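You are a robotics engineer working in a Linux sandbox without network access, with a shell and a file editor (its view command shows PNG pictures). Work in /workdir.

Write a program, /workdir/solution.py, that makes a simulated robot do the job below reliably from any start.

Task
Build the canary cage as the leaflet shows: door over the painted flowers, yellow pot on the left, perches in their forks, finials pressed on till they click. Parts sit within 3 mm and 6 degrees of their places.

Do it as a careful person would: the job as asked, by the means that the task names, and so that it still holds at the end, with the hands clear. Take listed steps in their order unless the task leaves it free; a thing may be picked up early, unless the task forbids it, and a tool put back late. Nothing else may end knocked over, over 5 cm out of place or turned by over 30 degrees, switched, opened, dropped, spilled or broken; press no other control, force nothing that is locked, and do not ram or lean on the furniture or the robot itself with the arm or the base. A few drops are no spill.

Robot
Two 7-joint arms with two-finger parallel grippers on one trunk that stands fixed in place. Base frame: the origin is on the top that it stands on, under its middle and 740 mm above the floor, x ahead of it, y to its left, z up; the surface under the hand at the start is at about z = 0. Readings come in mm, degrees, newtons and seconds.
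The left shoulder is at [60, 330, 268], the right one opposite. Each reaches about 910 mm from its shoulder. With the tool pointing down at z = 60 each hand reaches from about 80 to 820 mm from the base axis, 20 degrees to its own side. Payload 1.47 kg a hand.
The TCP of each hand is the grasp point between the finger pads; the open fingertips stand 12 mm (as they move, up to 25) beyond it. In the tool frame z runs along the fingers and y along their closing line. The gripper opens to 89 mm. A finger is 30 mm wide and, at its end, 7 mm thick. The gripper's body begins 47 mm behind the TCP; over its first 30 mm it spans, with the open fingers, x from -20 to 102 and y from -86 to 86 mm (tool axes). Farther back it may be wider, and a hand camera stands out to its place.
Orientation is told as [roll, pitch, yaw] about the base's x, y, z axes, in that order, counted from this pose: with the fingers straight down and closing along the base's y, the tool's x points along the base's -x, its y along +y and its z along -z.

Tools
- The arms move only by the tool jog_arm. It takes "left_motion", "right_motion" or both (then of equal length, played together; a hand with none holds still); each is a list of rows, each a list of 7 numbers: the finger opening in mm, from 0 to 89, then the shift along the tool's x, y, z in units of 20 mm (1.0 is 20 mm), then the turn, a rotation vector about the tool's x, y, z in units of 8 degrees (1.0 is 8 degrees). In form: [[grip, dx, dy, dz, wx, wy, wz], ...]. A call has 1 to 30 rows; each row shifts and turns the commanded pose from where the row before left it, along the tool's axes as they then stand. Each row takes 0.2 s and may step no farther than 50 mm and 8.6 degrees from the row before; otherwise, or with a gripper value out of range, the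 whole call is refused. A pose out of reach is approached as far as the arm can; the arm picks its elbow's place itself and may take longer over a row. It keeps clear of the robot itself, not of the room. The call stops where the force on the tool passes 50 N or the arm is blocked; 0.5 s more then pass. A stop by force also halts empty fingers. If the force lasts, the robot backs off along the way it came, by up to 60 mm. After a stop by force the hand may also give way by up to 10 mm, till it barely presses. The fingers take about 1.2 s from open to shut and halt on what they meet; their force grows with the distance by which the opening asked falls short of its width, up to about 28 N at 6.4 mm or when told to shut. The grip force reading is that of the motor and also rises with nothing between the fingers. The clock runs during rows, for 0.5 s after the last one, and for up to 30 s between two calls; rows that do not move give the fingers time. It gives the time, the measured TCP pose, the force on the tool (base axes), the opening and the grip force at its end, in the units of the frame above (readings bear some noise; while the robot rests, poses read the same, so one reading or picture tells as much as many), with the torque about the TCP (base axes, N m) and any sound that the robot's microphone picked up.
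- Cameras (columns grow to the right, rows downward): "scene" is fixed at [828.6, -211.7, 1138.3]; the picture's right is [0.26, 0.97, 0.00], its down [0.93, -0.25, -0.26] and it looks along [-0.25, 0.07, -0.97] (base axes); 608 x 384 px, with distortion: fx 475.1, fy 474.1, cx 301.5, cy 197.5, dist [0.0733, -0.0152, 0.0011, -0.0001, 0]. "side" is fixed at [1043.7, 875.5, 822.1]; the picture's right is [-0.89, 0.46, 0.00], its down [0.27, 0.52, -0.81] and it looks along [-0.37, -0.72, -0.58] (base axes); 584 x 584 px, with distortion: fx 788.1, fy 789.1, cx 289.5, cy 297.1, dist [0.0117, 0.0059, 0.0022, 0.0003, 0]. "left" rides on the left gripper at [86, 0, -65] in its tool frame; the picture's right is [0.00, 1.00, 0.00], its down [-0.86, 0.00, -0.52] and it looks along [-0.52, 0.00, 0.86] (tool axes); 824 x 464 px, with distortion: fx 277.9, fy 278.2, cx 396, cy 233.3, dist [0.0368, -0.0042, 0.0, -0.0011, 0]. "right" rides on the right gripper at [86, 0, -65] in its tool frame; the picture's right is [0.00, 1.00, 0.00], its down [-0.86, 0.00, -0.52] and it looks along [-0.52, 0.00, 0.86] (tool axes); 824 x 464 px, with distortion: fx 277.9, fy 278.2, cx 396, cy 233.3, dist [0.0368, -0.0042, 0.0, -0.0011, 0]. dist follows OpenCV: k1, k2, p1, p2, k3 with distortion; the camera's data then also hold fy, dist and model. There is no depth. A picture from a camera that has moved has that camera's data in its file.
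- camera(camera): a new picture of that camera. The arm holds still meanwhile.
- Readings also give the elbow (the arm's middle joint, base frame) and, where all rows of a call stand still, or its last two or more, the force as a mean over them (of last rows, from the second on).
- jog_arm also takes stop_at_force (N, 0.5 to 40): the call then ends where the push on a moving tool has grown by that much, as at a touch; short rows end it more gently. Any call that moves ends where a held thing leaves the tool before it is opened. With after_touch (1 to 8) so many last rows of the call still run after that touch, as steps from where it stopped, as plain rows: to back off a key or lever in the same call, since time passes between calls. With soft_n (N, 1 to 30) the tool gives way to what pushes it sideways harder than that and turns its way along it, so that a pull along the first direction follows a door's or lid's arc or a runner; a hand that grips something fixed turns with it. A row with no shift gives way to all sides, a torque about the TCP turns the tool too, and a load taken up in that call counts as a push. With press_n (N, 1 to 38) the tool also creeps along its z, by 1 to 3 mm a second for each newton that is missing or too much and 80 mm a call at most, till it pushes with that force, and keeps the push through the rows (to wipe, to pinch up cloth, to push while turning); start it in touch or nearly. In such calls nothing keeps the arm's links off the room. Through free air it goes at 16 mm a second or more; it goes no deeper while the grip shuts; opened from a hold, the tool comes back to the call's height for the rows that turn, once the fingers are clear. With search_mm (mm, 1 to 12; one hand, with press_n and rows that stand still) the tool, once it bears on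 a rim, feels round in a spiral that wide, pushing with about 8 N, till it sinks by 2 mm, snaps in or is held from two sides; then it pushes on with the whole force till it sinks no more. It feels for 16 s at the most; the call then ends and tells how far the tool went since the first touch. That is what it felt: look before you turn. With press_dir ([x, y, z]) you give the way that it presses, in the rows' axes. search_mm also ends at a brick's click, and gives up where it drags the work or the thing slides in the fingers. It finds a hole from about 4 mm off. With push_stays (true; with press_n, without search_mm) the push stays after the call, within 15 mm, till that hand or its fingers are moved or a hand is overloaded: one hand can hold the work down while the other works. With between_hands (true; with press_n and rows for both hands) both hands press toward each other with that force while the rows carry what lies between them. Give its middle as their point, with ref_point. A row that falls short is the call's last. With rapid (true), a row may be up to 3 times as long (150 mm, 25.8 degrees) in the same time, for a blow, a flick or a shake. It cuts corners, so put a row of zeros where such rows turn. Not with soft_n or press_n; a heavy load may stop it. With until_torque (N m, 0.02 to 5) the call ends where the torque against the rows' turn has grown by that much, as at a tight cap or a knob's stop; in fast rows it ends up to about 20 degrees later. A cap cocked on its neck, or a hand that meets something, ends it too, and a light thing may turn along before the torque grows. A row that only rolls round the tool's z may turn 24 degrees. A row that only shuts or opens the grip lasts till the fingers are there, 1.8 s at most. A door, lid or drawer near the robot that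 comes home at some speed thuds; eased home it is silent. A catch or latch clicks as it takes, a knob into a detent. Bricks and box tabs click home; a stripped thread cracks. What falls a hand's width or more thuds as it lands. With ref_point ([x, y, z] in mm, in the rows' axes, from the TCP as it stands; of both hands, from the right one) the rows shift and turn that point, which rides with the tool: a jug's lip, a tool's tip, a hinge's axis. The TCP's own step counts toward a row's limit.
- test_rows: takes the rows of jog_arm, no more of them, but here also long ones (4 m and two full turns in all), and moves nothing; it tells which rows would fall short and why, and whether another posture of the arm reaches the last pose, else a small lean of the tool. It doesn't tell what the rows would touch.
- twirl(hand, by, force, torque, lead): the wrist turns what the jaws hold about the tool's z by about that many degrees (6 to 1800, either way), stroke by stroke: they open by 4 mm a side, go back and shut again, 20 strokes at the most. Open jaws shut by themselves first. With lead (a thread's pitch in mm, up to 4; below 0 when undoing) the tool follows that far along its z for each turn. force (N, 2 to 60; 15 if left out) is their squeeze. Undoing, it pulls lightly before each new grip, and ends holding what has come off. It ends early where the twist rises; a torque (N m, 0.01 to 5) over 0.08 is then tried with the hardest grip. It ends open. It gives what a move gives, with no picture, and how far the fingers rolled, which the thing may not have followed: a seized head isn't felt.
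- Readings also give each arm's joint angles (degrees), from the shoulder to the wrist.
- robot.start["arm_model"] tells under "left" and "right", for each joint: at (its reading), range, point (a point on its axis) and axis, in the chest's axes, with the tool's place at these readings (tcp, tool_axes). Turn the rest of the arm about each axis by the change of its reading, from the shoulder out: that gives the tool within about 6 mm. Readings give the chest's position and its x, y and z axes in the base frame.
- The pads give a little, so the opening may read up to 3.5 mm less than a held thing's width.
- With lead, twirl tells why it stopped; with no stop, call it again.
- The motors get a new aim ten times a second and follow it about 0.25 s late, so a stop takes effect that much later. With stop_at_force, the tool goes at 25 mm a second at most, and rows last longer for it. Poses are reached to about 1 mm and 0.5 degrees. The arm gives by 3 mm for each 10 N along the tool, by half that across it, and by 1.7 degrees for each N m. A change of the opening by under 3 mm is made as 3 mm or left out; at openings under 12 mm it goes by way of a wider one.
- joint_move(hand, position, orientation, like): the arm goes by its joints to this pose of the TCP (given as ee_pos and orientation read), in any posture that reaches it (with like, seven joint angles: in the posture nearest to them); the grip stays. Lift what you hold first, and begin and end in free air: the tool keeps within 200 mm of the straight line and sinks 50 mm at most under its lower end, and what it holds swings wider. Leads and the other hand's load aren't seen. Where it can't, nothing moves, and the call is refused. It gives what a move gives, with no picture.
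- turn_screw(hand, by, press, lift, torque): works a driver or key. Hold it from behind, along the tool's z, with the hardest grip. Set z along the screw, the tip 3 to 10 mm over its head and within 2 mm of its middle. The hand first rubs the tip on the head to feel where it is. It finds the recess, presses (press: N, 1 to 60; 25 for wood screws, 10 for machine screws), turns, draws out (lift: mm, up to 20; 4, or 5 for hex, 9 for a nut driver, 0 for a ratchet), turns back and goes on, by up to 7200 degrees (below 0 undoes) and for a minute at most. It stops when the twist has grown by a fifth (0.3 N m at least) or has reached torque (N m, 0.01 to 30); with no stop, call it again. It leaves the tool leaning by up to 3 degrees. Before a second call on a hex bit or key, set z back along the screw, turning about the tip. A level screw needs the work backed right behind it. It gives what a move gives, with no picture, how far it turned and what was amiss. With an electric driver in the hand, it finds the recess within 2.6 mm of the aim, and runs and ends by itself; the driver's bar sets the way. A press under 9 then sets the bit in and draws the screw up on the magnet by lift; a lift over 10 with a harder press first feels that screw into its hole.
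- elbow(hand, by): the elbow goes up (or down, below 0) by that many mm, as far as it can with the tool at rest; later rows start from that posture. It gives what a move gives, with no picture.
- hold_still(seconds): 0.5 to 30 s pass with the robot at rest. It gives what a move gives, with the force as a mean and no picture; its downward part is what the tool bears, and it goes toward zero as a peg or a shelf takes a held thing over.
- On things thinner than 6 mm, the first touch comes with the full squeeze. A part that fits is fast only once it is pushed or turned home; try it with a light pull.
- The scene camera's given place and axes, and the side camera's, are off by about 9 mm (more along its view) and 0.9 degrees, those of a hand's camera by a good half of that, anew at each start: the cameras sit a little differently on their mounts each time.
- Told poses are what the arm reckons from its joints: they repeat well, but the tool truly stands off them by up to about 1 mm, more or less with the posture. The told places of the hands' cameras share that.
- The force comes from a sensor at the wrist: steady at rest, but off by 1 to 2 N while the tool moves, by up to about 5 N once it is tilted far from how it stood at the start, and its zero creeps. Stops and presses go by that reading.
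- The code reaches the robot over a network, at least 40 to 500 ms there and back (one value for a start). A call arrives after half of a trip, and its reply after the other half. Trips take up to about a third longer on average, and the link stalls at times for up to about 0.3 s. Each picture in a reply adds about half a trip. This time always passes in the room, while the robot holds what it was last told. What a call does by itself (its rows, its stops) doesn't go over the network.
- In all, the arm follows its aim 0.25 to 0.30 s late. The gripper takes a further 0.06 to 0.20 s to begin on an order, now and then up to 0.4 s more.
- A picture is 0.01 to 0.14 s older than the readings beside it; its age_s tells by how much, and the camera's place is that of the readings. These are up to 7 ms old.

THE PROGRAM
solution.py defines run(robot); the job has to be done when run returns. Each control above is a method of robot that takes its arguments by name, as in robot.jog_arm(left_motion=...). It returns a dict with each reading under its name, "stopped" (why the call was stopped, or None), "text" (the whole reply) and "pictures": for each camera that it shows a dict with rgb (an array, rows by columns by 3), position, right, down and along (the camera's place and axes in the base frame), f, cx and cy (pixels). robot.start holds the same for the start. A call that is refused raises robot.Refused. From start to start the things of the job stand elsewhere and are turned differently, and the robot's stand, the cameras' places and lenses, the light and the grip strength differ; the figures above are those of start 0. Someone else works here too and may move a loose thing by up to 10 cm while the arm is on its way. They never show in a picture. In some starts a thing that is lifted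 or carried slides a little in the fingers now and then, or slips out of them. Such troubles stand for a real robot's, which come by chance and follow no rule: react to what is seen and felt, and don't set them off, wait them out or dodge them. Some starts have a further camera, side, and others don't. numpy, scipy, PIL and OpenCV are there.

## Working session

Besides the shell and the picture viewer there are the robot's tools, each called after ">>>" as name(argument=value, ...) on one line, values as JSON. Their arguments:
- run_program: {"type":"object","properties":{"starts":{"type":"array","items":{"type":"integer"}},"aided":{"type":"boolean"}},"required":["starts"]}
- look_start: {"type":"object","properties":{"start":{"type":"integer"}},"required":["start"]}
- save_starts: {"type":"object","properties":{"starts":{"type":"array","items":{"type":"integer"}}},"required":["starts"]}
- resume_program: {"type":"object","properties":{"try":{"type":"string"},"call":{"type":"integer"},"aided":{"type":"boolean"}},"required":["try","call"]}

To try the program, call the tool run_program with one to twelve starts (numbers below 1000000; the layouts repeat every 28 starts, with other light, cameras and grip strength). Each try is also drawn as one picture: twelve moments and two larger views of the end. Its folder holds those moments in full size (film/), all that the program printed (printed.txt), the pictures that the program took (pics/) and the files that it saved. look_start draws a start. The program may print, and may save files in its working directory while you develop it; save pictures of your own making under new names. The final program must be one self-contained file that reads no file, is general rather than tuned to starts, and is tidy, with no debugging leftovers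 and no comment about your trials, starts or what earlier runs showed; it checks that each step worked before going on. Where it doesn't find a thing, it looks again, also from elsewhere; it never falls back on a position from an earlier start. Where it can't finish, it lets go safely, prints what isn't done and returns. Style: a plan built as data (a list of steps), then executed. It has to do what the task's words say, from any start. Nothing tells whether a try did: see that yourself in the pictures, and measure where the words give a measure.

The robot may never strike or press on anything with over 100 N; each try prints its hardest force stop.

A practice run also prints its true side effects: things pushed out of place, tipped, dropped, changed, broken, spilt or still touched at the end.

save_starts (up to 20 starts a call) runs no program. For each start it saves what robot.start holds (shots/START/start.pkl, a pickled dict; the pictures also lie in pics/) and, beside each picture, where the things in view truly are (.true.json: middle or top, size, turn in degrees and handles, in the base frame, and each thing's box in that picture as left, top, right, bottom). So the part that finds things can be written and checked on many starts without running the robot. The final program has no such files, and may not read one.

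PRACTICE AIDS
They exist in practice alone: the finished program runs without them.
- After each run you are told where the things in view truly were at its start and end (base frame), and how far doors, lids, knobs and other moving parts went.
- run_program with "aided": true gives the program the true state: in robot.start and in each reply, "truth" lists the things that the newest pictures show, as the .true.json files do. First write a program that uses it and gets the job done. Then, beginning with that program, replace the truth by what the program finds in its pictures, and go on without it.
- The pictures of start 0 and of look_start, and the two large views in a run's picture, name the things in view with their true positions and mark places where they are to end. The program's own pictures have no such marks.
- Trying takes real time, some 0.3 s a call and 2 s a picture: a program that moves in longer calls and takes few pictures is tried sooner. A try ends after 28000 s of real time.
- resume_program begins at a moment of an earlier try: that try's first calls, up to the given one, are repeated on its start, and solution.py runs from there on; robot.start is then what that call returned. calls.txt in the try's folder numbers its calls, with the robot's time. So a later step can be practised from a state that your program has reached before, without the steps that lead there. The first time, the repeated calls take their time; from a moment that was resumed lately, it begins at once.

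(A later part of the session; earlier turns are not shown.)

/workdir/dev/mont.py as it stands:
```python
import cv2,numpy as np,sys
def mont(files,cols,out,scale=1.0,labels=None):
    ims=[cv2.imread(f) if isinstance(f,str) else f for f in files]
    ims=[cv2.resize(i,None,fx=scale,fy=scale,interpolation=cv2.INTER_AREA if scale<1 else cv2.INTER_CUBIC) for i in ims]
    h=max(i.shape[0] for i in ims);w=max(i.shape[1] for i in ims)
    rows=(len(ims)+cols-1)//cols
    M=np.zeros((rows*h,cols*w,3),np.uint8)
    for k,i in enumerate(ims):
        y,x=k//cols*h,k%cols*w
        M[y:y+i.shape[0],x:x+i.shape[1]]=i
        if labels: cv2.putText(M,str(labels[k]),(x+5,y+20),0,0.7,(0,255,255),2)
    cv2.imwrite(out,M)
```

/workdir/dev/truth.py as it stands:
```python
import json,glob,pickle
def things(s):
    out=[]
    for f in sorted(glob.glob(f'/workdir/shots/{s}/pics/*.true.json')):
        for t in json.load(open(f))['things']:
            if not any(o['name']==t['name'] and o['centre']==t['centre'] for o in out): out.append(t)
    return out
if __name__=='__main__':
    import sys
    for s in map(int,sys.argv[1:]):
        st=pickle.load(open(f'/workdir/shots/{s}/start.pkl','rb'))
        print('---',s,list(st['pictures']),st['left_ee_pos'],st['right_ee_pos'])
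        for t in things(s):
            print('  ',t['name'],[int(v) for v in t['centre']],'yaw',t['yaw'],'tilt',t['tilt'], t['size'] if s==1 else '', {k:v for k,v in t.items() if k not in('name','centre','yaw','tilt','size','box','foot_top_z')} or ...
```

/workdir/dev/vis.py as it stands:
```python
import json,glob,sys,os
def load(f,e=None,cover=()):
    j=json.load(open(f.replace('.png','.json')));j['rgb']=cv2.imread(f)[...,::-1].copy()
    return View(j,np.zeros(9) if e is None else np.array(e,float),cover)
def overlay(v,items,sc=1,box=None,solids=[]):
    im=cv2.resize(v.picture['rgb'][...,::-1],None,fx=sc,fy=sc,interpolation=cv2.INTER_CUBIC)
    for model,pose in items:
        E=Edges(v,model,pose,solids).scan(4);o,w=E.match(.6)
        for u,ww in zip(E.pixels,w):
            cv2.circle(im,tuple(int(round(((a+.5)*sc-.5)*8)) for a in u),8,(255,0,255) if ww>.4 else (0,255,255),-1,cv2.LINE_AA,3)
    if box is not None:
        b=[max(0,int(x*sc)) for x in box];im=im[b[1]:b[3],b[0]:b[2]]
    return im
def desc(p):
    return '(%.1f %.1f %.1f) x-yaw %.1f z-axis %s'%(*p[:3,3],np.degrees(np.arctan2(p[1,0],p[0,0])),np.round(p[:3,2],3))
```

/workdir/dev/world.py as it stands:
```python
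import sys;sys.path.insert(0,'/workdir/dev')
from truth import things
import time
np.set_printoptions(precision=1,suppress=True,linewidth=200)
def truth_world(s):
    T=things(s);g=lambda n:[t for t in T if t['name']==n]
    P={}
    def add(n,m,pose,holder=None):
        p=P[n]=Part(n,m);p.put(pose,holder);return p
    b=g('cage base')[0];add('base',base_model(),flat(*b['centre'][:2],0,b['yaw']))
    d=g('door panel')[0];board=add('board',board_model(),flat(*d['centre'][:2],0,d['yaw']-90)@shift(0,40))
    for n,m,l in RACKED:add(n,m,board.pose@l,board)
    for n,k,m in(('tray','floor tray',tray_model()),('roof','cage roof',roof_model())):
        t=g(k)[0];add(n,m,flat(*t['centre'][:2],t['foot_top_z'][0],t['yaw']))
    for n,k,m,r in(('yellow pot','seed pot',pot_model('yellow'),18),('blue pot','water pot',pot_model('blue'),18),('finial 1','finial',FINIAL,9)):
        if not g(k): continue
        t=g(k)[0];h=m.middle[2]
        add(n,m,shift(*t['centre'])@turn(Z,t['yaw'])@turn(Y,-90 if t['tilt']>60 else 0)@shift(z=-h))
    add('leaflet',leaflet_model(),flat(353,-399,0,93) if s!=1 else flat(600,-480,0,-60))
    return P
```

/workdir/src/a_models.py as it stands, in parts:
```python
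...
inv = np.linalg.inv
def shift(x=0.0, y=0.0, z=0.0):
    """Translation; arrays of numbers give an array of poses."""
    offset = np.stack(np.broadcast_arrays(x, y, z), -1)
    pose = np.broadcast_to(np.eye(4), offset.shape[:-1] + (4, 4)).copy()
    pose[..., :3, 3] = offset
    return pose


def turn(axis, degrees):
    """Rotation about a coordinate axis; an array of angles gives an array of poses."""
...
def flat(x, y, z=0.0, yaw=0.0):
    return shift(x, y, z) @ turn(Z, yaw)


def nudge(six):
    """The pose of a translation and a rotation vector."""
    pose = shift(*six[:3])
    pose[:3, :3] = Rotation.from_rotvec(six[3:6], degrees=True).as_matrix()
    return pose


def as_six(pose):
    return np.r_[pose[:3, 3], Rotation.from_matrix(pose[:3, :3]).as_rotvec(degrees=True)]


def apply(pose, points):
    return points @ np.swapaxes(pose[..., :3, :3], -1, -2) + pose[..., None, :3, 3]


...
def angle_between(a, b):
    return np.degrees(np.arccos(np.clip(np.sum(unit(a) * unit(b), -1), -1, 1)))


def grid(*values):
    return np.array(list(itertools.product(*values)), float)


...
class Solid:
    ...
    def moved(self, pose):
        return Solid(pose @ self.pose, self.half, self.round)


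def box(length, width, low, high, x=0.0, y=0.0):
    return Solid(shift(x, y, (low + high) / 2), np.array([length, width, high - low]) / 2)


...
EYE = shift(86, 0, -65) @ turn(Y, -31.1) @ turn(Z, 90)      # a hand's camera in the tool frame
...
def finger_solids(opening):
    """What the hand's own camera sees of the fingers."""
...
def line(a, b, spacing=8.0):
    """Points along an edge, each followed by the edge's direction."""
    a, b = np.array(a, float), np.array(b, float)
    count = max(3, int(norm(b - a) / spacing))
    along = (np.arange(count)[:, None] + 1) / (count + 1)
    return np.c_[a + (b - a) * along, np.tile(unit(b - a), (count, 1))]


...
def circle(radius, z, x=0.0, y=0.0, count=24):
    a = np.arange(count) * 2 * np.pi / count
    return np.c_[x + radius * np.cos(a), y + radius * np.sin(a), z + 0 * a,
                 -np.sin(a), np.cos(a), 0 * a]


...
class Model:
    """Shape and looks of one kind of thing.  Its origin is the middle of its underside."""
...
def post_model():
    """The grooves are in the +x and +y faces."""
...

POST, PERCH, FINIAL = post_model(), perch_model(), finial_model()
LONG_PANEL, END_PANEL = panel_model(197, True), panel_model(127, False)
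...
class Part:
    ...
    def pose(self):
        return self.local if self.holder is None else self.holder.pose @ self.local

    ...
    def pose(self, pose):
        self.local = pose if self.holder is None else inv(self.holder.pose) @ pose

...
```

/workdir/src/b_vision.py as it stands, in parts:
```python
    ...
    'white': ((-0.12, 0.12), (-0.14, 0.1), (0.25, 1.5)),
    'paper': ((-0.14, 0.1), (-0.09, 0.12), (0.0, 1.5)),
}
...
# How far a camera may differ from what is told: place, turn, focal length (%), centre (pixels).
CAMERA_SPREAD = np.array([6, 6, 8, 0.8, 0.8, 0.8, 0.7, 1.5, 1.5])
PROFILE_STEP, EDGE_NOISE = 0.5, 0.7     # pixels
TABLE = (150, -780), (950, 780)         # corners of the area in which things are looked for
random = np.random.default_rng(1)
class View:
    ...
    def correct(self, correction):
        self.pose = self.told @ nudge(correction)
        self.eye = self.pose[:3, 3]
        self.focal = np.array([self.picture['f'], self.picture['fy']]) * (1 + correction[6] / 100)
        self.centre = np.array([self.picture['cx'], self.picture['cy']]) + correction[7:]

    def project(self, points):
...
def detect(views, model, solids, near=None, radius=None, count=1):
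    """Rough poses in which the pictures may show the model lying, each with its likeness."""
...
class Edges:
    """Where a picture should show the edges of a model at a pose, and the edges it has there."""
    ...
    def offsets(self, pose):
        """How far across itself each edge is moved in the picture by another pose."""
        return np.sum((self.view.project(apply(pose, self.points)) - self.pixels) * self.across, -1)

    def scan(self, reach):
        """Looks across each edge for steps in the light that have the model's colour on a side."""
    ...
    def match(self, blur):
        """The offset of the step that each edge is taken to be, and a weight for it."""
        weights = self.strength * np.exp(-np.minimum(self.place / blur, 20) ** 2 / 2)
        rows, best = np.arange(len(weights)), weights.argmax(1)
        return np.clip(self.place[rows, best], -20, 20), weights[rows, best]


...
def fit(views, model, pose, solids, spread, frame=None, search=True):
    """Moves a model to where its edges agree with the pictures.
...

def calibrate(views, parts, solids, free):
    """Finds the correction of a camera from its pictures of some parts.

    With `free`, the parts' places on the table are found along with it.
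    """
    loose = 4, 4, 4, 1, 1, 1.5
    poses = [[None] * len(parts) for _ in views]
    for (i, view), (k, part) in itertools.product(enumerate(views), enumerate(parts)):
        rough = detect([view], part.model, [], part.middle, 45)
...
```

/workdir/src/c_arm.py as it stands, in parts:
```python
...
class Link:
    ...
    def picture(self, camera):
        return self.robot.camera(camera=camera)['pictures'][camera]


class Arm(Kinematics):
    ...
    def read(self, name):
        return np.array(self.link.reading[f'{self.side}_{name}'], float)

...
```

View /workdir/v/m0.png

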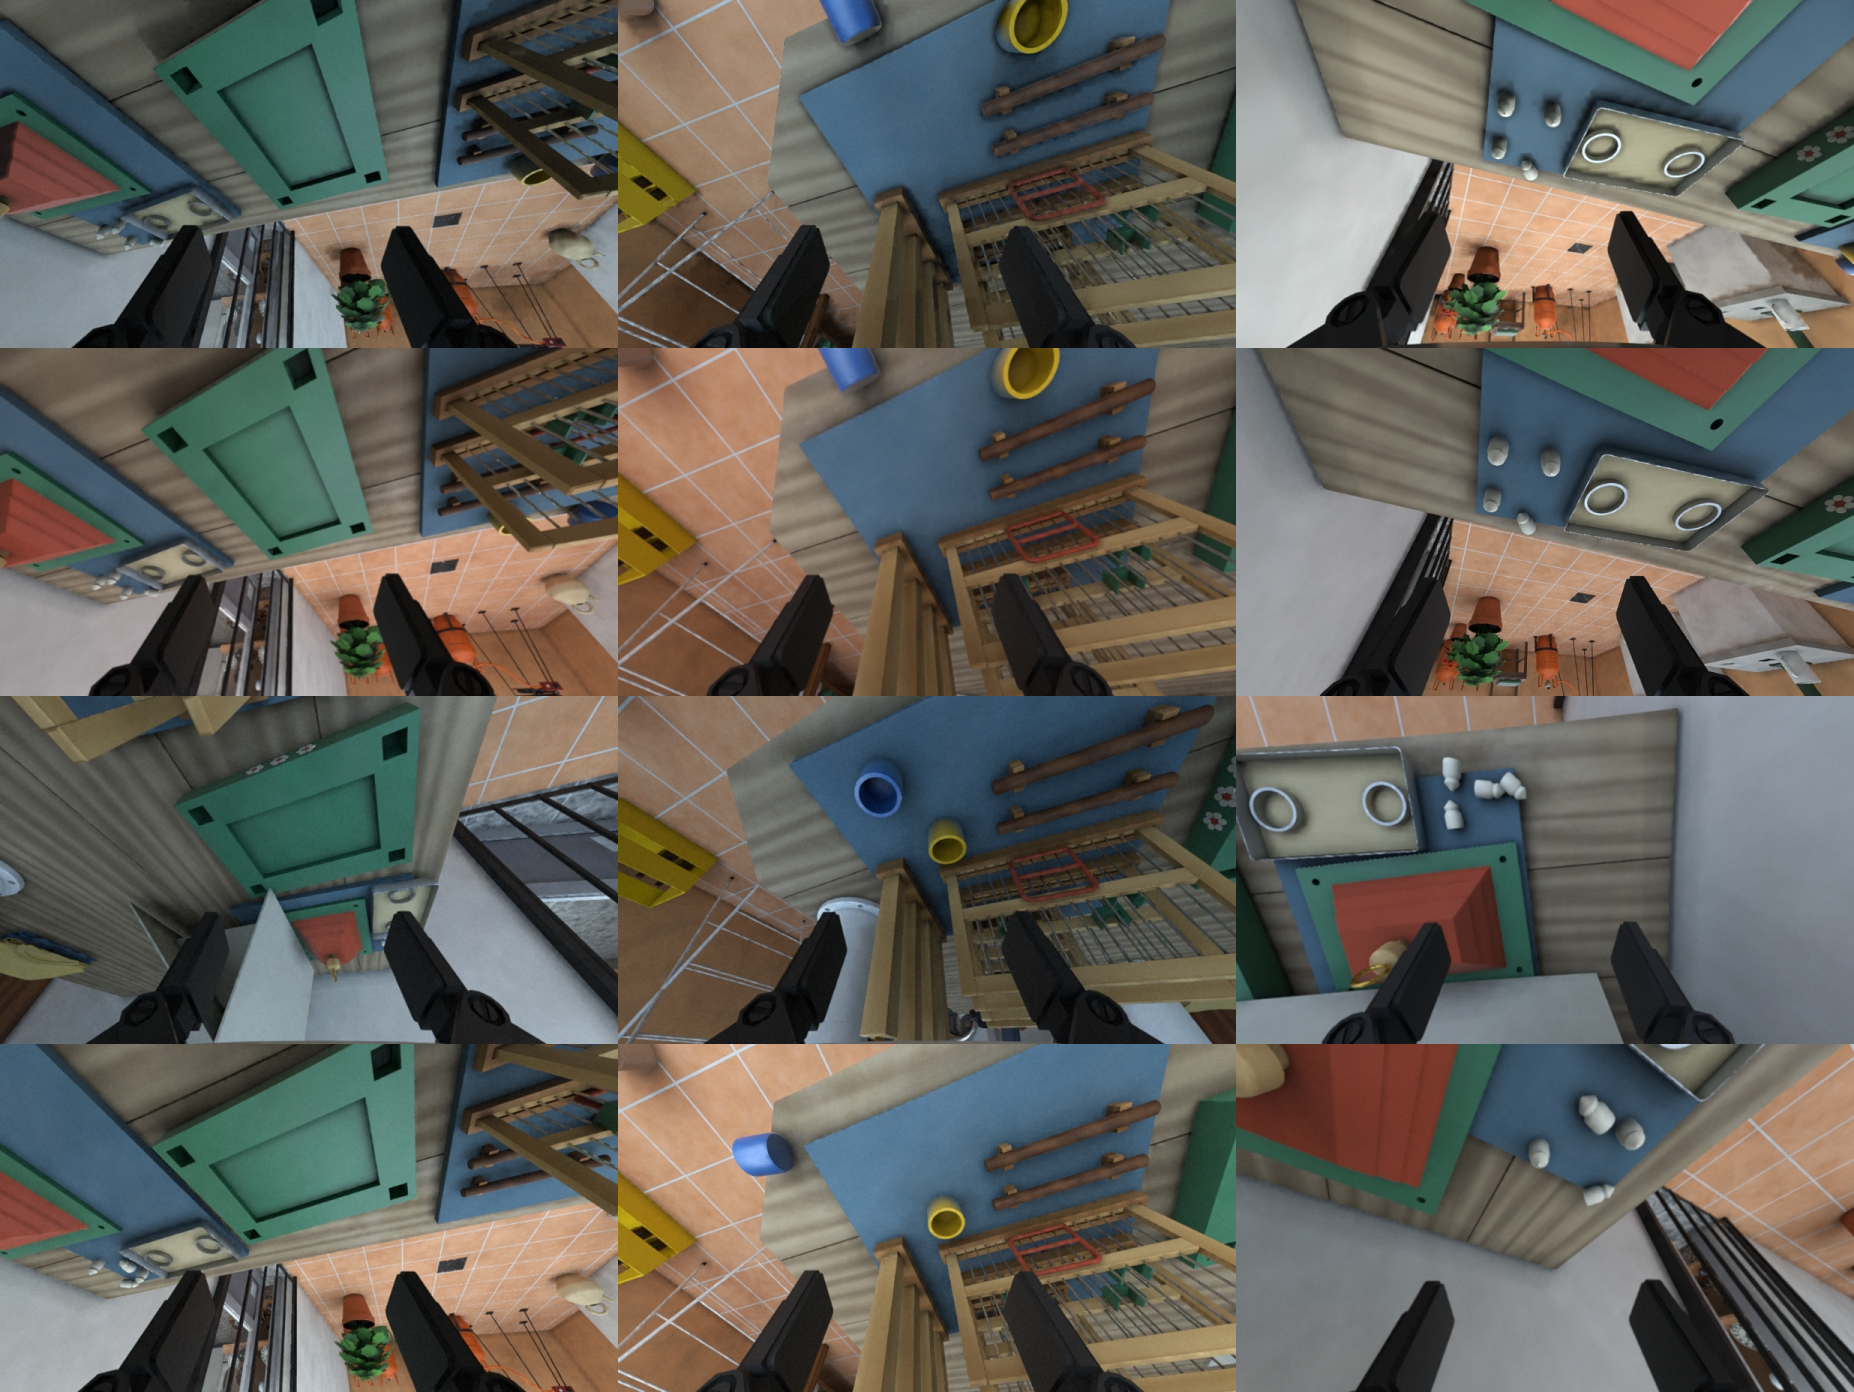

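View /workdir/v/m1.png

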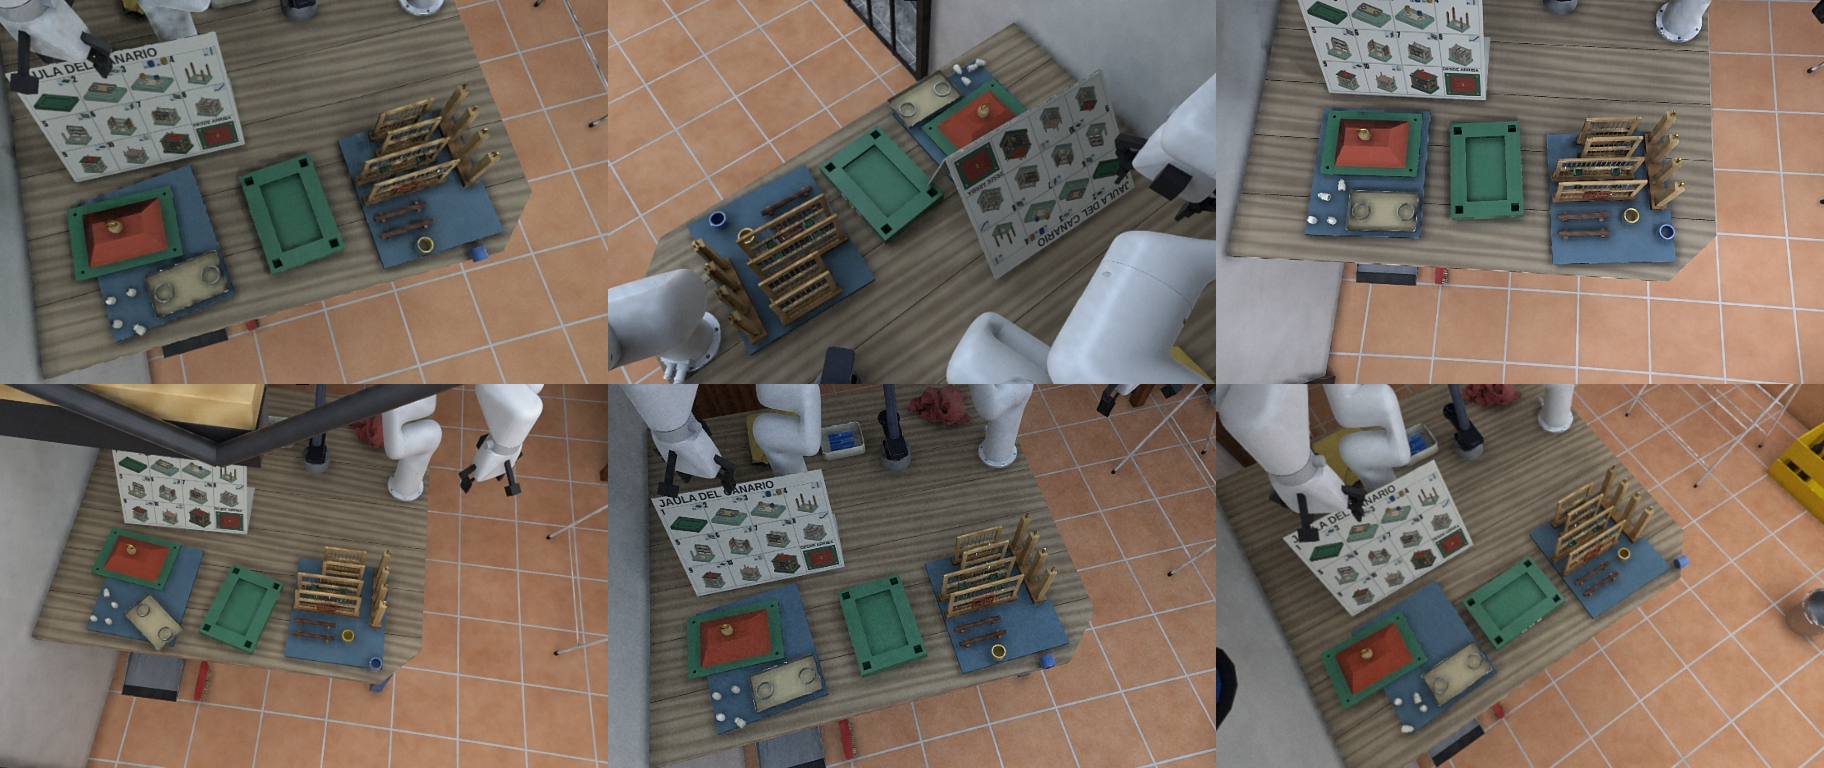

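```bash
cd /workdir && cat > dev/t18.py <<'E'
exec(''.join(open(f'src/{f}.py').read() for f in('a_models','b_vision'))+open('dev/world.py').read()+open('dev/vis.py').read())
from mont import mont
np.set_printoptions(precision=2)
def views(s,h,e=None,run='009'):
    out=[]
    for f in sorted(glob.glob(f'runs/{run}_start{s}/pics/*_{h}.png'))[1:]:
        v=load(f,e);v.cover=[x.moved(v.told@inv(EYE)) for x in finger_solids(89)];out.append(v)
    return out
if __name__=='__main__':
  ims=[]
  for s in map(int,sys.argv[1:]):
    for h in('left','right'):
        P=truth_world(s%28);B=P['base'];vs=views(s,h)[:5]
        e,poses,err=calibrate(vs,[B],[],True);print(s,h,e,poses[0][:3,3]-B.pose[:3,3],'%.2f'%err)
        for v in vs:
            v.correct(e);r=fit([v],B.model,poses[0],[],(3,3,3,.5,.5,.5));E=Edges(v,B.model,r.pose,[]).scan(4);o,w=E.match(1)
            print('    ',as_six(inv(poses[0])@r.pose),'%.2f %d med %.2f'%(r.support,r.count,np.median(abs(o[w>.3]))))
        v=vs[0];im=overlay(v,[],4);T=v.told@inv(EYE)
        for u in v.project(apply(T,grid((-8,8),(-44.4,44.4),[12]))):cv2.circle(im,tuple(int((a+.5)*4) for a in u),3,(0,255,255),-1)
        ims.append(np.hstack([im[1050:1350,950:1250],im[1050:1350,1950:2250]]))
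  mont(ims,2,'v/m0.png')
E
python dev/t18.py 33 2 9 12
```

```text
33 left [ 1.31 -0.94  8.35  0.95 -0.43 -1.67 -0.98  0.19 -3.54] [-1.77  0.42  0.  ] 0.34
     [ 0.01 -0.24  0.5  -0.65  0.04  0.13] 0.95 252 med 0.13
     [ 0.15  0.04 -1.35  0.56  1.03 -0.46] 0.91 250 med 0.14
     [ 0.26  0.08 -0.35  0.59  0.56 -0.02] 0.95 252 med 0.12
     [-0.46  0.18 -0.09  0.31 -0.09 -0.01] 0.93 251 med 0.14
     [ 0.98 -2.15  0.67  1.19 -0.73 -0.32] 0.89 256 med 0.16
33 right [-3.44 -4.84  8.72  0.57  0.09  0.81 -0.59  0.81 -1.77] [-0.2   0.08  0.  ] 0.30
     [-0.    0.37  0.21  0.36  0.08  0.02] 0.92 264 med 0.13
     [-0.21 -0.23 -0.82 -0.04 -0.44 -0.15] 0.89 258 med 0.15
     [-0.18 -0.04 -0.68 -0.16  0.15  0.09] 0.90 247 med 0.14
     [ 0.03 -0.14 -0.2   0.01  0.13  0.03] 0.94 252 med 0.14
     [-0.02 -0.22  0.29  0.34 -0.46  0.04] 0.93 250 med 0.15
2 left [ -3.2    1.2  -11.85   0.23   0.27  -0.76   0.45  -0.86  -0.51] [0.5  1.11 0.  ] 0.17
     [ 0.04  0.06 -0.03  0.03 -0.1   0.01] 0.94 252 med 0.14
     [-0.06  0.24  0.2   0.11 -0.17 -0.05] 0.89 264 med 0.13
     [ 0.01 -0.09 -0.27  0.01  0.09 -0.01] 0.85 261 med 0.14
     [-0.22 -0.18 -0.1   0.06 -0.13  0.02] 0.92 249 med 0.13
     [-0.06 -0.11  0.11 -0.09 -0.04 -0.01] 0.95 248 med 0.12
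2 right [ 3.89  5.86  0.21  0.07 -0.34  0.42 -1.44 -0.16 -2.51] [-0.5   0.02  0.  ] 0.29
     [ 0.08  0.1  -0.09  0.1  -0.28 -0.02] 0.93 238 med 0.13
     [-0.03  0.63 -0.34 -0.24  0.11 -0.02] 0.91 239 med 0.12
     [-0.03 -0.17 -0.69  0.28  0.01  0.05] 0.93 244 med 0.15
     [-0.15  0.11  0.35 -0.44 -0.02 -0.04] 0.93 252 med 0.12
     [ 0.04  0.04 -0.37 -0.02  0.21  0.06] 0.88 260 med 0.16
9 left [-1.69 -1.95  2.43  0.13  0.66 -0.48  0.13 -0.72 -0.63] [ 0.4  -1.24  0.  ] 0.21
     [-0.16  0.1  -0.14  0.09 -0.15 -0.01] 0.95 252 med 0.16
     [-0.13 -0.01 -0.26  0.38  0.06  0.  ] 0.89 232 med 0.16
     [ 0.17 -0.23 -0.39  0.39  0.09 -0.11] 0.91 251 med 0.16
     [ 0.    0.19 -0.26  0.12 -0.19 -0.05] 0.92 264 med 0.10
     [-0.19  0.16  0.57  0.27 -0.27 -0.06] 0.91 262 med 0.10
9 right [-0.08 -1.75 -4.45  0.13  0.35 -1.15  1.71 -2.13  1.53] [-0.78  1.08  0.  ] 0.25
     [-0.08 -0.25  0.33 -0.01  0.11  0.07] 0.93 243 med 0.13
     [ 0.2  -0.2  -0.29  0.27 -0.12  0.07] 0.87 260 med 0.19
     [-0.07  0.07  0.34 -0.03 -0.11 -0.09] 0.94 249 med 0.13
     [0.21 0.13 0.01 0.6  0.06 0.  ] 0.93 264 med 0.18
     [-0.25 -0.04  0.75 -0.06 -0.18  0.01] 0.87 260 med 0.16
12 left [-0.61 -1.67 -0.47 -0.16 -0.05  0.08 -0.22 -0.11 -0.46] [0.01 1.11 0.  ] 0.15
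     [-0.01 -0.07  0.04  0.12  0.05 -0.01] 0.95 219 med 0.14
     [ 0.06 -0.07 -0.09  0.2  -0.03  0.03] 0.90 261 med 0.13
     [ 0.09 -0.   -0.15  0.15 -0.04  0.03] 0.95 252 med 0.14
     [ 0.02  0.15  0.07  0.01  0.03 -0.01] 0.95 250 med 0.12
     [-0.07  0.14  0.02  0.02 -0.05 -0.  ] 0.92 264 med 0.10
12 right [-0.09  2.37 -2.52  0.03  0.16  0.09 -0.01  0.16 -0.65] [-0.19  0.33  0.  ] 0.12
     [-0.02  0.01 -0.14  0.03  0.12 -0.01] 0.95 234 med 0.10
     [ 0.01  0.07 -0.08  0.1  -0.07 -0.06] 0.90 258 med 0.16
     [ 0.19  0.04 -0.01  0.21  0.11  0.05] 0.92 264 med 0.14
     [-0.02 -0.03 -0.18  0.12 -0.14  0.02] 0.97 252 med 0.09
     [-0.03 -0.06 -0.13  0.01 -0.09  0.03] 0.91 250 med 0.11
```

View /workdir/v/m0.png

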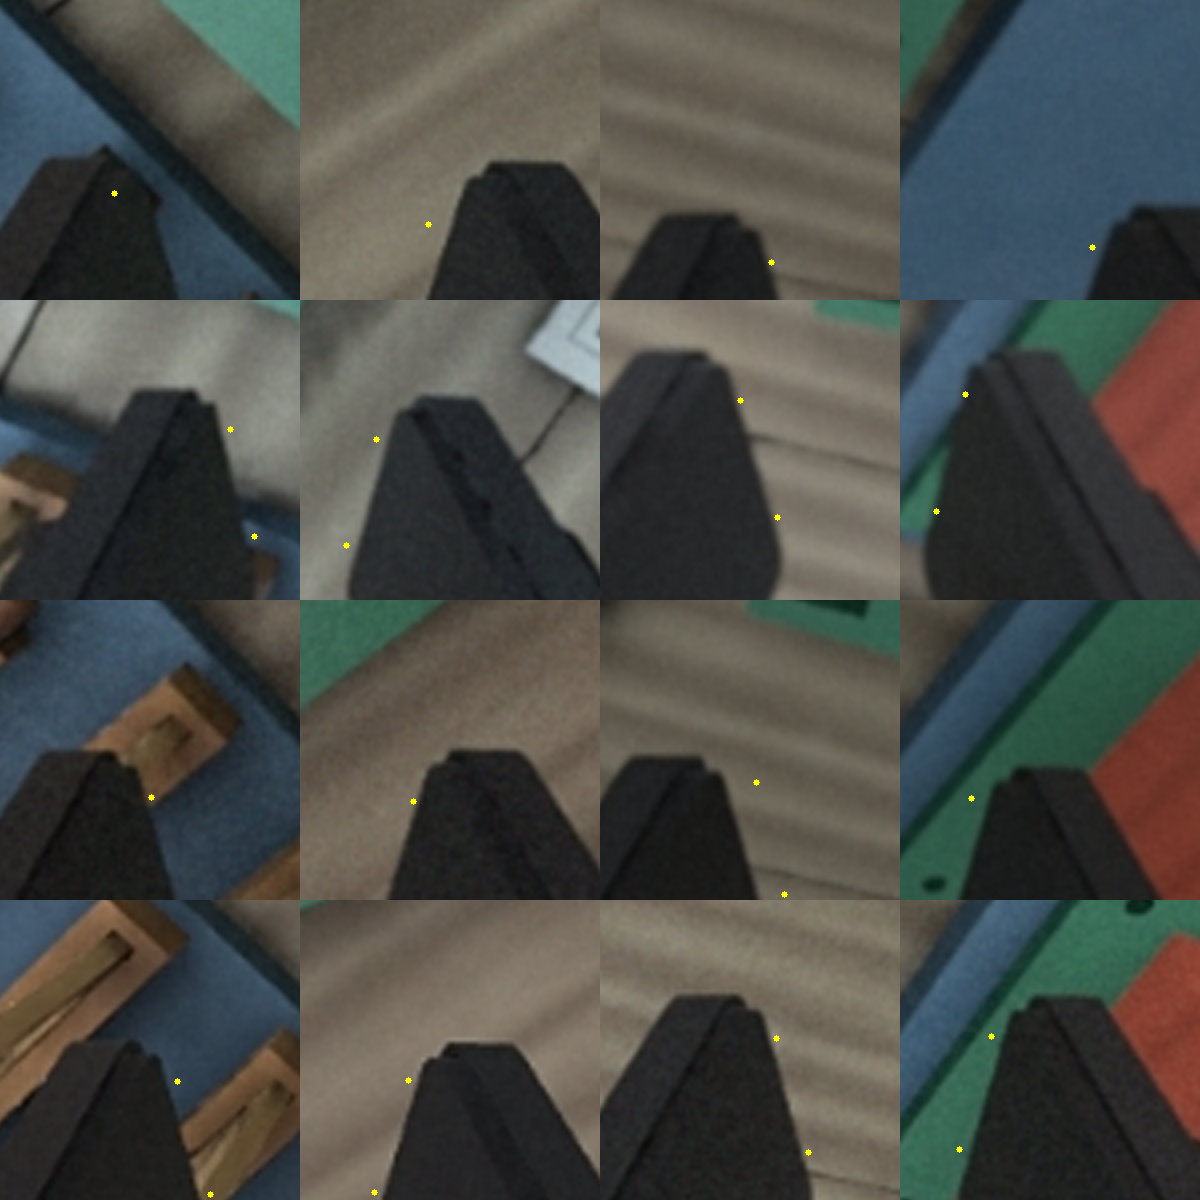

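```bash
cd /workdir && cat > dev/t19.py <<'E'
__name__='x'
exec(open('dev/t18.py').read())
for s,h in((33,'left'),(33,'right'),(2,'right'),(9,'right'),(1,'left'),(12,'left')):
    P=truth_world(s%28);B=P['base'];vs=views(s,h)[:5]
    e,poses,err=calibrate(vs,[B],[],True);print(s,h,e,'%.2f'%err,[v.picture['age_s'] for v in vs],vs[0].picture['dist'],vs[0].picture['f'])
    sets=[]
    for v in vs:
        v.correct(e);r=fit([v],B.model,poses[0],[],(3,3,3,.5,.5,.5));E=Edges(v,B.model,r.pose,[]).scan(4);sets.append((E,*E.match(1)))
    d0=list(vs[0].picture['dist'])
    for name,k1,pv,asp in(('plain',1e-6,1e-4,1e-6),('k1',.02,1e-4,1e-6),('aspect',1e-6,1e-4,1),('perview',1e-6,1,1e-6),('both',.02,1,1e-6)):
        def res(x):
            o=[]
            for i,(E,off,w) in enumerate(sets):
                v=E.view;v.picture['dist']=[d0[0]+x[12]*k1,d0[1]+x[13]*k1/4,*d0[2:]];v.correct(x[:9]);v.focal[1]*=1+x[14]*asp/100
                pose=shift(*x[9:11])@poses[0]@turn(Z,x[11])@nudge(x[15+6*i:21+6*i]*pv*(.5,.5,.5,.1,.1,.1))
                o.append((E.offsets(pose)-off)[w>.3])
            return np.r_[np.concatenate(o),.5*x[:9]/CAMERA_SPREAD,.5*x[12:]]
        r=least_squares(res,np.r_[e,np.zeros(36)],loss='cauchy',f_scale=.5);x=r.x
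        print('  ',name,x[:9],'k %.3f %.4f asp %.2f'%(x[12]*k1,x[13]*k1/4,x[14]*asp),'med %.3f'%np.median(abs(r.fun)),'pv %.2f'%np.abs(x[15:]).max())
E
python dev/t19.py; tail -22 runs/009_start33/calls.txt | cut -c1-150 | head -12
```

```text
33 left [ 1.31 -0.94  8.35  0.95 -0.43 -1.67 -0.98  0.19 -3.54] 0.34 [0.121, 0.119, 0.135, 0.122, 0.112] [0.0368, -0.0042, 0.0, -0.0011, 0] 277.9
   plain [ 0.32 -1.12  9.98  1.1  -0.51 -1.12 -1.58 -0.77 -4.64] k -0.000 -0.0000 asp 0.00 med 0.386 pv 0.01
   k1 [ 0.14 -1.29 11.23  0.95 -0.5  -1.09 -2.02 -0.83 -4.03] k 0.001 -0.0149 asp -0.00 med 0.388 pv 0.01
   aspect [ 0.42 -2.11 12.    1.24 -0.56 -0.94 -2.56 -0.69 -6.33] k -0.000 -0.0000 asp 0.46 med 0.390 pv 0.01
   perview [-1.2  -1.25  5.44  0.33 -0.32 -0.05  0.1  -0.49 -0.54] k -0.000 -0.0000 asp -0.00 med 0.117 pv 5.00
   both [-1.16 -1.4   6.08  0.25 -0.32 -0.04 -0.06 -0.45 -0.3 ] k -0.005 -0.0006 asp 0.00 med 0.111 pv 4.95
33 right [-3.44 -4.84  8.72  0.57  0.09  0.81 -0.59  0.81 -1.77] 0.30 [0.132, 0.13, 0.136, 0.114, 0.137] [0.0368, -0.0042, 0.0, -0.0011, 0] 277.9
   plain [-3.48 -4.72  8.57  0.55  0.1   0.79 -0.53  0.83 -1.57] k -0.000 -0.0000 asp 0.00 med 0.287 pv 0.01
   k1 [-3.46 -5.05  9.53  0.39  0.07  0.81 -0.76  0.7  -1.06] k -0.008 -0.0020 asp 0.00 med 0.280 pv 0.01
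   aspect [-3.47 -4.8   8.65  0.56  0.12  0.77 -0.64  0.89 -1.67] k -0.000 -0.0000 asp 0.19 med 0.291 pv 0.01
   perview [-4.04 -4.25  6.65  0.41  0.1   0.48  0.21 -0.21 -0.29] k -0.000 -0.0000 asp -0.00 med 0.138 pv 2.60
   both [-4.14 -4.58  7.53  0.27  0.08  0.5   0.07 -0.38  0.08] k -0.011 0.0037 asp -0.00 med 0.127 pv 2.84
2 right [ 3.88  5.85  0.21  0.07 -0.34  0.41 -1.44 -0.16 -2.49] 0.28 [0.048, 0.046, 0.034, 0.039, 0.022] [0.0368, -0.0042, 0.0, -0.0011, 0] 277.9
   plain [ 4.05  5.95  0.35  0.1  -0.38  0.4  -1.48 -0.2  -2.58] k -0.000 -0.0000 asp -0.00 med 0.280 pv 0.01
   k1 [ 4.04  5.77  1.37 -0.08 -0.41  0.36 -1.43 -0.51 -1.92] k -0.027 0.0220 asp 0.00 med 0.269 pv 0.01
   aspect [ 4.36  5.43  0.56  0.21 -0.4   0.38 -1.6  -0.05 -3.64] k -0.000 -0.0000 asp 0.39 med 0.242 pv 0.01
   perview [ 4.22  6.53 -3.05 -0.18 -0.32  0.19 -0.25  0.01 -0.65] k 0.000 0.0000 asp -0.00 med 0.134 pv 1.42
   both [ 4.2   6.48 -3.14 -0.18 -0.33  0.2  -0.17 -0.01 -0.71] k -0.003 0.0047 asp -0.00 med 0.131 pv 1.42
9 right [-0.06 -1.74 -4.42  0.14  0.34 -1.14  1.7  -2.12  1.51] 0.26 [0.051, 0.04, 0.024, 0.021, 0.051] [0.0368, -0.0042, 0.0, -0.0011, 0] 277.9
   plain [-0.1  -1.78 -4.25  0.15  0.36 -1.17  1.63 -2.08  1.41] k -0.000 0.0000 asp -0.00 med 0.248 pv 0.01
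   k1 [-0.16 -1.85 -4.42  0.14  0.36 -1.17  1.79 -2.16  1.37] k -0.007 0.0111 asp -0.00 med 0.242 pv 0.01
   aspect [-0.09 -1.51 -4.43  0.13  0.36 -1.17  1.74 -2.12  1.81] k -0.000 0.0000 asp -0.13 med 0.251 pv 0.01
   perview [ 1.34 -2.14 -1.97  0.17  0.3  -0.69  0.73 -0.4   0.99] k -0.000 -0.0000 asp -0.00 med 0.139 pv 3.83
   both [ 1.22 -2.34 -1.75  0.05  0.31 -0.69  0.87 -0.53  1.35] k -0.015 0.0137 asp 0.00 med 0.130 pv 4.42
1 left [ -6.03   0.99 -10.32  -0.36   0.01  -0.12   1.89  -1.33   2.16] 0.28 [0.034, 0.029, 0.015, 0.039, 0.031] [0.0368, -0.0042, 0.0, -0.0011, 0] 277.9
   plain [ -6.     1.02 -10.6   -0.39   0.    -0.11   1.99  -1.31   2.37] k -0.000 -0.0000 asp 0.00 med 0.262 pv 0.00
   k1 [ -6.01   0.9  -10.19  -0.49  -0.    -0.12   1.91  -1.33   2.76] k -0.006 0.0012 asp 0.00 med 0.258 pv 0.00
   aspect [ -6.     1.06 -10.63  -0.39   0.    -0.1    2.    -1.3    2.41] k -0.000 -0.0000 asp -0.02 med 0.261 pv 0.00
   perview [-5.64  0.83 -6.18  0.14  0.1   0.    0.33 -0.25 -0.39] k -0.000 -0.0000 asp 0.00 med 0.150 pv 3.29
   both [-5.56  0.72 -5.3   0.02  0.1  -0.01  0.11 -0.21  0.06] k -0.007 0.0003 asp 0.00 med 0.150 pv 3.13
12 left [-0.61 -1.68 -0.45 -0.16 -0.05  0.08 -0.23 -0.11 -0.47] 0.15 [0.042, 0.026, 0.036, 0.043, 0.029] [0.0368, -0.0042, 0.0, -0.0011, 0] 277.9
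   plain [-0.6  -1.67 -0.46 -0.16 -0.05  0.08 -0.22 -0.09 -0.47] k -0.000 -0.0000 asp 0.00 med 0.149 pv 0.00
   k1 [-0.59 -1.72 -0.24 -0.2  -0.05  0.07 -0.24 -0.07 -0.29] k -0.004 0.0017 asp -0.00 med 0.144 pv 0.00
   aspect [-0.6  -1.7  -0.44 -0.15 -0.05  0.08 -0.24 -0.09 -0.51] k -0.000 -0.0000 asp 0.02 med 0.149 pv 0.00
   perview [-0.6  -1.8  -1.15 -0.17 -0.02 -0.1   0.06 -0.12 -0.52] k -0.000 -0.0000 asp 0.00 med 0.122 pv 0.85
   both [-0.56 -1.87 -0.85 -0.23 -0.02 -0.1   0.02 -0.09 -0.31] k -0.005 0.0022 asp 0.00 med 0.120 pv 0.81
23 53.2 s camera
24 58.7 s jog_arm
25 59.6 s jog_arm
26 64.0 s jog_arm
27 64.1 s camera
28 69.7 s jog_arm
29 69.8 s camera
30 76.5 s jog_arm
31 79.5 s jog_arm
32 79.7 s camera
33 86.4 s jog_arm
34 87.4 s jog_arm
```

```bash
cd /workdir && python - <<'E'
p='/workdir/src/b_vision.py';s=open(p).read()
a=s.index("def calibrate(")
s=s[:a]+'''def calibrate(views, parts, fingers=None):
    """Finds the correction of a camera from its pictures of some parts; gives it with a misfit.

    For a hand's camera, `fingers` is the tool's pose in the first picture.  The parts' places
    are then found as well, and each picture may have been taken a little off the told pose.
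    """
    on_hand = fingers is not None
    sights = [(i, k) for i in range(len(views)) for k in range(len(parts))]
    poses = []
    for i, k in sights:
        part = parts[k]
        rough = detect([views[i]], part.model, [], part.middle, 45)
        turned = rough[0][1] @ part.model.symmetry if rough else part.pose[None]
        start = turned[angle_between(turned[:, :3, X], part.pose[:3, X]).argmin()]
        poses.append(fit([views[i]], part.model, start, [], (5, 5, 5, 1, 1, 2)).pose)
    sets = [Edges(views[i], parts[k].model, pose, []).scan(4) for (i, k), pose in zip(sights, poses)]
    spread = np.r_[CAMERA_SPREAD * (1 if on_hand else 2), np.tile((30, 30, 5), len(parts)) * on_hand,
                   np.tile(POSTURE_SPREAD, len(views)) * on_hand]

    def arrange(values):
        camera, moves, errors = np.split(values * spread, [9, 9 + 3 * len(parts)])
        for view in views:
            view.correct(camera)
        placed = [flat(*move) @ part.pose for move, part in
                  zip(np.insert(moves.reshape(-1, 3), 2, 0, 1), parts)]
        return placed
'''
s=s[:a]+'''def calibrate(views, parts, tool=None):
    """Finds the correction of a camera from its pictures of some parts; gives it with the misfit.

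    For a hand's camera, `tool` is the pose of the open hand in the first picture.  The parts are
    then moved to where this arm sees them, and each picture may be a little off its told pose.
    """
    on_hand = tool is not None
    sights = list(itertools.product(range(len(views)), range(len(parts))))
    sets = []
    for i, k in sights:
        model, pose = parts[k].model, parts[k].pose
        for _, rough in detect([views[i]], model, [], parts[k].middle, 45)[:1]:
            pose = nearest_twin(model, rough, pose)
        pose = fit([views[i]], model, pose, [], (5, 5, 5, 1, 1, 2)).pose
        sets.append(Edges(views[i], model, pose, []).scan(4))
    spread = np.r_[CAMERA_SPREAD * (1 if on_hand else 2), np.tile((30, 30, 5), len(parts)) * on_hand,
                   np.tile(POSTURE_SPREAD, len(views)) * on_hand]

    def arrange(values):
        camera, moves, errors = np.split(values * spread, [9, 9 + 3 * len(parts)])
        for view in views:
            view.correct(camera)
        placed = [part.pose @ flat(x, y, 0, yaw) for part, (x, y, yaw) in zip(parts, moves.reshape(-1, 3))]
        return placed, [placed[k] @ nudge(errors[6 * i:6 * i + 6]) for i, k in sights] + [tool]

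    def residuals(values):
        gaps = [(edges.offsets(pose) - offsets)[weights > 0.3]
                for edges, pose, (offsets, weights) in zip(sets, arrange(values)[1], matches)]
        return np.r_[np.concatenate(gaps), np.repeat(values, 4) / 4]

    values = np.zeros(len(spread))
    for last in (False, True):
        matches = [edges.match(1.2) for edges in sets]
        values = least_squares(residuals, values, loss='soft_l1').x
        result = least_squares(residuals, values, loss='cauchy', f_scale=0.5)
        values = result.x
        if on_hand and not last:
            arrange(values)
            views[0].cover = []
            seen = fit(views[:1], FINGERS, tool, [], (2, 2, 2, 0, 0, 0)).pose
            sets.append(Edges(views[0], FINGERS, seen, []).scan(4))
    for part, pose in zip(parts, arrange(values)[0]):
        part.pose = pose
    return views[0].correction, np.median(np.abs(result.fun))


def nearest_twin(model, pose, like):
    """Of the poses in which the model looks as it does at `pose`, the one most like `like`."""
    twins = pose @ model.symmetry
    return twins[np.sum(twins[:, :3, :3] * like[:3, :3], (1, 2)).argmax()]
'''
s=s.replace("CAMERA_SPREAD = np.array([6, 6, 8, 0.8, 0.8, 0.8, 0.7, 1.5, 1.5])","CAMERA_SPREAD = np.array([5, 5, 7, 0.6, 0.6, 0.6, 0.4, 0.8, 0.8])\nPOSTURE_SPREAD = np.array([0.6, 0.6, 0.6, 0.15, 0.15, 0.15])      # the tool off its told pose")
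s=s.replace("        self.pose = self.told @ nudge(correction)\n","        self.correction, self.pose = correction, self.told @ nudge(correction)\n")
s=s.replace("    'paper': (","    'black': ((-0.3, 0.3), (-0.3, 0.3), (-4.0, -0.4)),\n    'paper': (")
s=s.replace("TABLE = (150, -780), (950, 780) ","TABLE = (50, -780), (950, 780)  ")
open(p,'w').write(s)
p='/workdir/src/a_models.py';s=open(p).read()
s=s.replace("POST, PERCH, FINIAL = post_model()",'''def fingers_model():
    """The outlines of the wide open fingertips, in the tool frame."""
    edges = [[line((15, s * 46.4, 12), (15, s * 51.4, 12), 0.5),
              line((-6, s * 44.4, 11), (12, s * 44.4, 11), 1.5),
              line((15, s * 51.4, 4), (15, s * 51.4, 11), 1)] for s in (-1, 1)]
    return Model(('black',), [box(1, 1, 0, 1)], edges[0] + edges[1])


FINGERS = fingers_model()
POST, PERCH, FINIAL = post_model()''')
open(p,'w').write(s)
E
cat > dev/t20.py <<'E'
__name__='x'
exec(open('dev/t18.py').read().replace("for f in('a_models','b_vision'))","for f in('a_models','b_vision')).replace('if on_hand and not last','if 0')"))
A=[]
for s in(0,1,2,3,7,9,12,21,25,26,28,33):
  for h in('left','right'):
    P=truth_world(s%28);B=P['base'];vs=views(s,h)[:5];T=vs[0].told@inv(EYE)
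    e,err=calibrate(vs,[B],T);v=vs[0];v.cover=[];row=[]
    for ed,ax in zip(FINGERS.edges,(0,1,1,0,1,1)):
        m=Model(('black',),FINGERS.solids,[ed]);sp=np.zeros(6);sp[ax]=2
        r=fit([v],m,T,[],sp,T);row.append((inv(T)@r.pose)[ax,3] if r.support>.5 else np.nan)
    A.append(row);print(s,h,e,'%.2f'%err,np.array(row))
print(np.nanmedian(A,0),np.nanstd(A,0))
E
python dev/t20.py; python -c "
import numpy as np;print(np.degrees(np.arctan2(.5173,.8558)))"
```

```text
0 left [-0.61 -1.55  4.35 -0.23  0.26 -0.28  0.09 -0.37 -0.63] 0.11 [-1.81 -0.58  4.15 -1.94  0.45  0.63]
0 right [ 2.26  3.38 -3.81 -0.31 -0.04  0.04  0.03 -0.26 -0.05] 0.10 [-1.32 -0.19 -0.6  -1.57  0.19 -4.26]
1 left [-5.74  1.45 -5.49  0.33  0.12  0.15  0.12 -0.14 -0.71] 0.15 [-0.84 -0.3  -1.04 -0.7  -0.3   0.74]
1 right [ 1.21 -2.66 -2.76 -0.03 -0.02  0.15  0.35 -0.37  0.14] 0.12 [-2.27 -0.69  4.15 -2.04  0.51 -4.26]
2 left [ -2.41   1.42 -11.07   0.33   0.19  -0.37   0.17  -0.08  -0.78] 0.12 [-1.   -0.06 -0.48 -1.32  0.57  1.06]
2 right [ 4.07  6.56 -3.33 -0.21 -0.29  0.16 -0.15 -0.02 -0.44] 0.12 [-1.9  -0.64   nan -2.38  0.47 -4.36]
3 left [-5.73  2.25  2.21 -0.37 -0.49  0.48  0.11 -0.03 -0.31] 0.10 [-1.64 -0.24 -0.48 -1.49  0.66  1.09]
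3 right [-3.98 -3.62 -0.36  0.   -0.28 -0.3   0.28 -0.42 -0.09] 0.12 [-2.68 -0.86  4.22 -2.52  0.8  -4.28]
7 left [-3.03 -9.92  9.72  0.46  0.25  0.53 -0.01 -0.16 -0.42] 0.12 [-2.11 -0.55  4.29 -2.56  0.61 -4.38]
7 right [-0.06 -1.18  6.18  0.49  0.26  0.58  0.34 -0.37 -0.07] 0.12 [-2.51 -0.86  4.2  -2.59  0.94 -4.15]
9 left [-0.63 -1.39  1.84  0.19  0.46  0.12  0.33 -0.14 -0.45] 0.11 [-1.13  0.01 -0.62 -1.64  0.22  0.72]
9 right [ 1.38 -2.26 -0.71  0.34  0.29 -0.6   0.24 -0.24 -0.02] 0.13 [-1.7  -0.49  4.04 -1.96  0.32 -4.4 ]
12 left [-0.61 -1.75 -1.14 -0.17 -0.01 -0.11  0.05 -0.1  -0.47] 0.11 [-1.88 -0.44  4.34 -1.91  0.61  0.79]
12 right [-0.76  2.45 -2.86  0.03  0.25 -0.11  0.11 -0.3  -0.58] 0.10 [-1.66 -0.32 -0.58 -1.6   0.46 -4.22]
21 left [ 4.4   3.06 -7.62 -0.06 -0.21  0.43  0.07 -0.2  -0.32] 0.10 [-2.07 -0.42  4.41 -1.61  0.5   0.68]
21 right [ 2.63 -1.87  7.26  0.22 -0.5  -0.26  0.53 -0.2  -0.05] 0.13 [-2.55 -1.33  3.84 -2.77  1.19 -4.06]
25 left [ 1.29  5.44 -0.75 -0.11 -0.12 -0.27  0.24 -0.4  -0.41] 0.11 [-1.65 -0.64  3.98 -1.57  0.62  0.98]
25 right [-0.28 -1.61 -7.38 -0.32 -0.08  0.36  0.2  -0.34 -0.19] 0.13 [-1.97 -0.47  4.31 -1.98  0.61 -4.19]
26 left [ 1.01  4.56 -6.27 -0.13 -0.35  0.55  0.18  0.05 -0.55] 0.11 [-2.29 -0.65  4.11 -1.67  0.58  0.76]
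26 right [ 4.7   7.85  4.33  0.78  0.44 -0.77  0.42 -0.35  0.12] 0.12 [-3.72 -1.54   nan -3.69  1.12   nan]
28 left [ 2.38 -4.16 -3.26 -0.53 -0.17  0.35  0.21 -0.29 -0.42] 0.11 [  nan -0.41  4.42 -1.81  0.6   0.8 ]
28 right [-0.11 -2.53  1.38 -0.03  0.08  0.29  0.11 -0.24 -0.21] 0.12 [-2.77 -0.75  4.49 -2.87  0.88 -4.35]
33 left [-1.17 -1.06  5.12  0.31 -0.32 -0.06  0.12 -0.38 -0.46] 0.11 [  nan -0.18 -0.6  -1.79  0.19  0.51]
33 right [-4.36 -3.95  6.48  0.41  0.18  0.3   0.26 -0.27 -0.13] 0.13 [-2.51 -0.66  4.46 -2.63  1.15 -3.94]
[-1.93 -0.52  4.13 -1.92  0.59 -3.94] [0.64 0.35 2.27 0.61 0.33 2.52]
31.15143690296647
```

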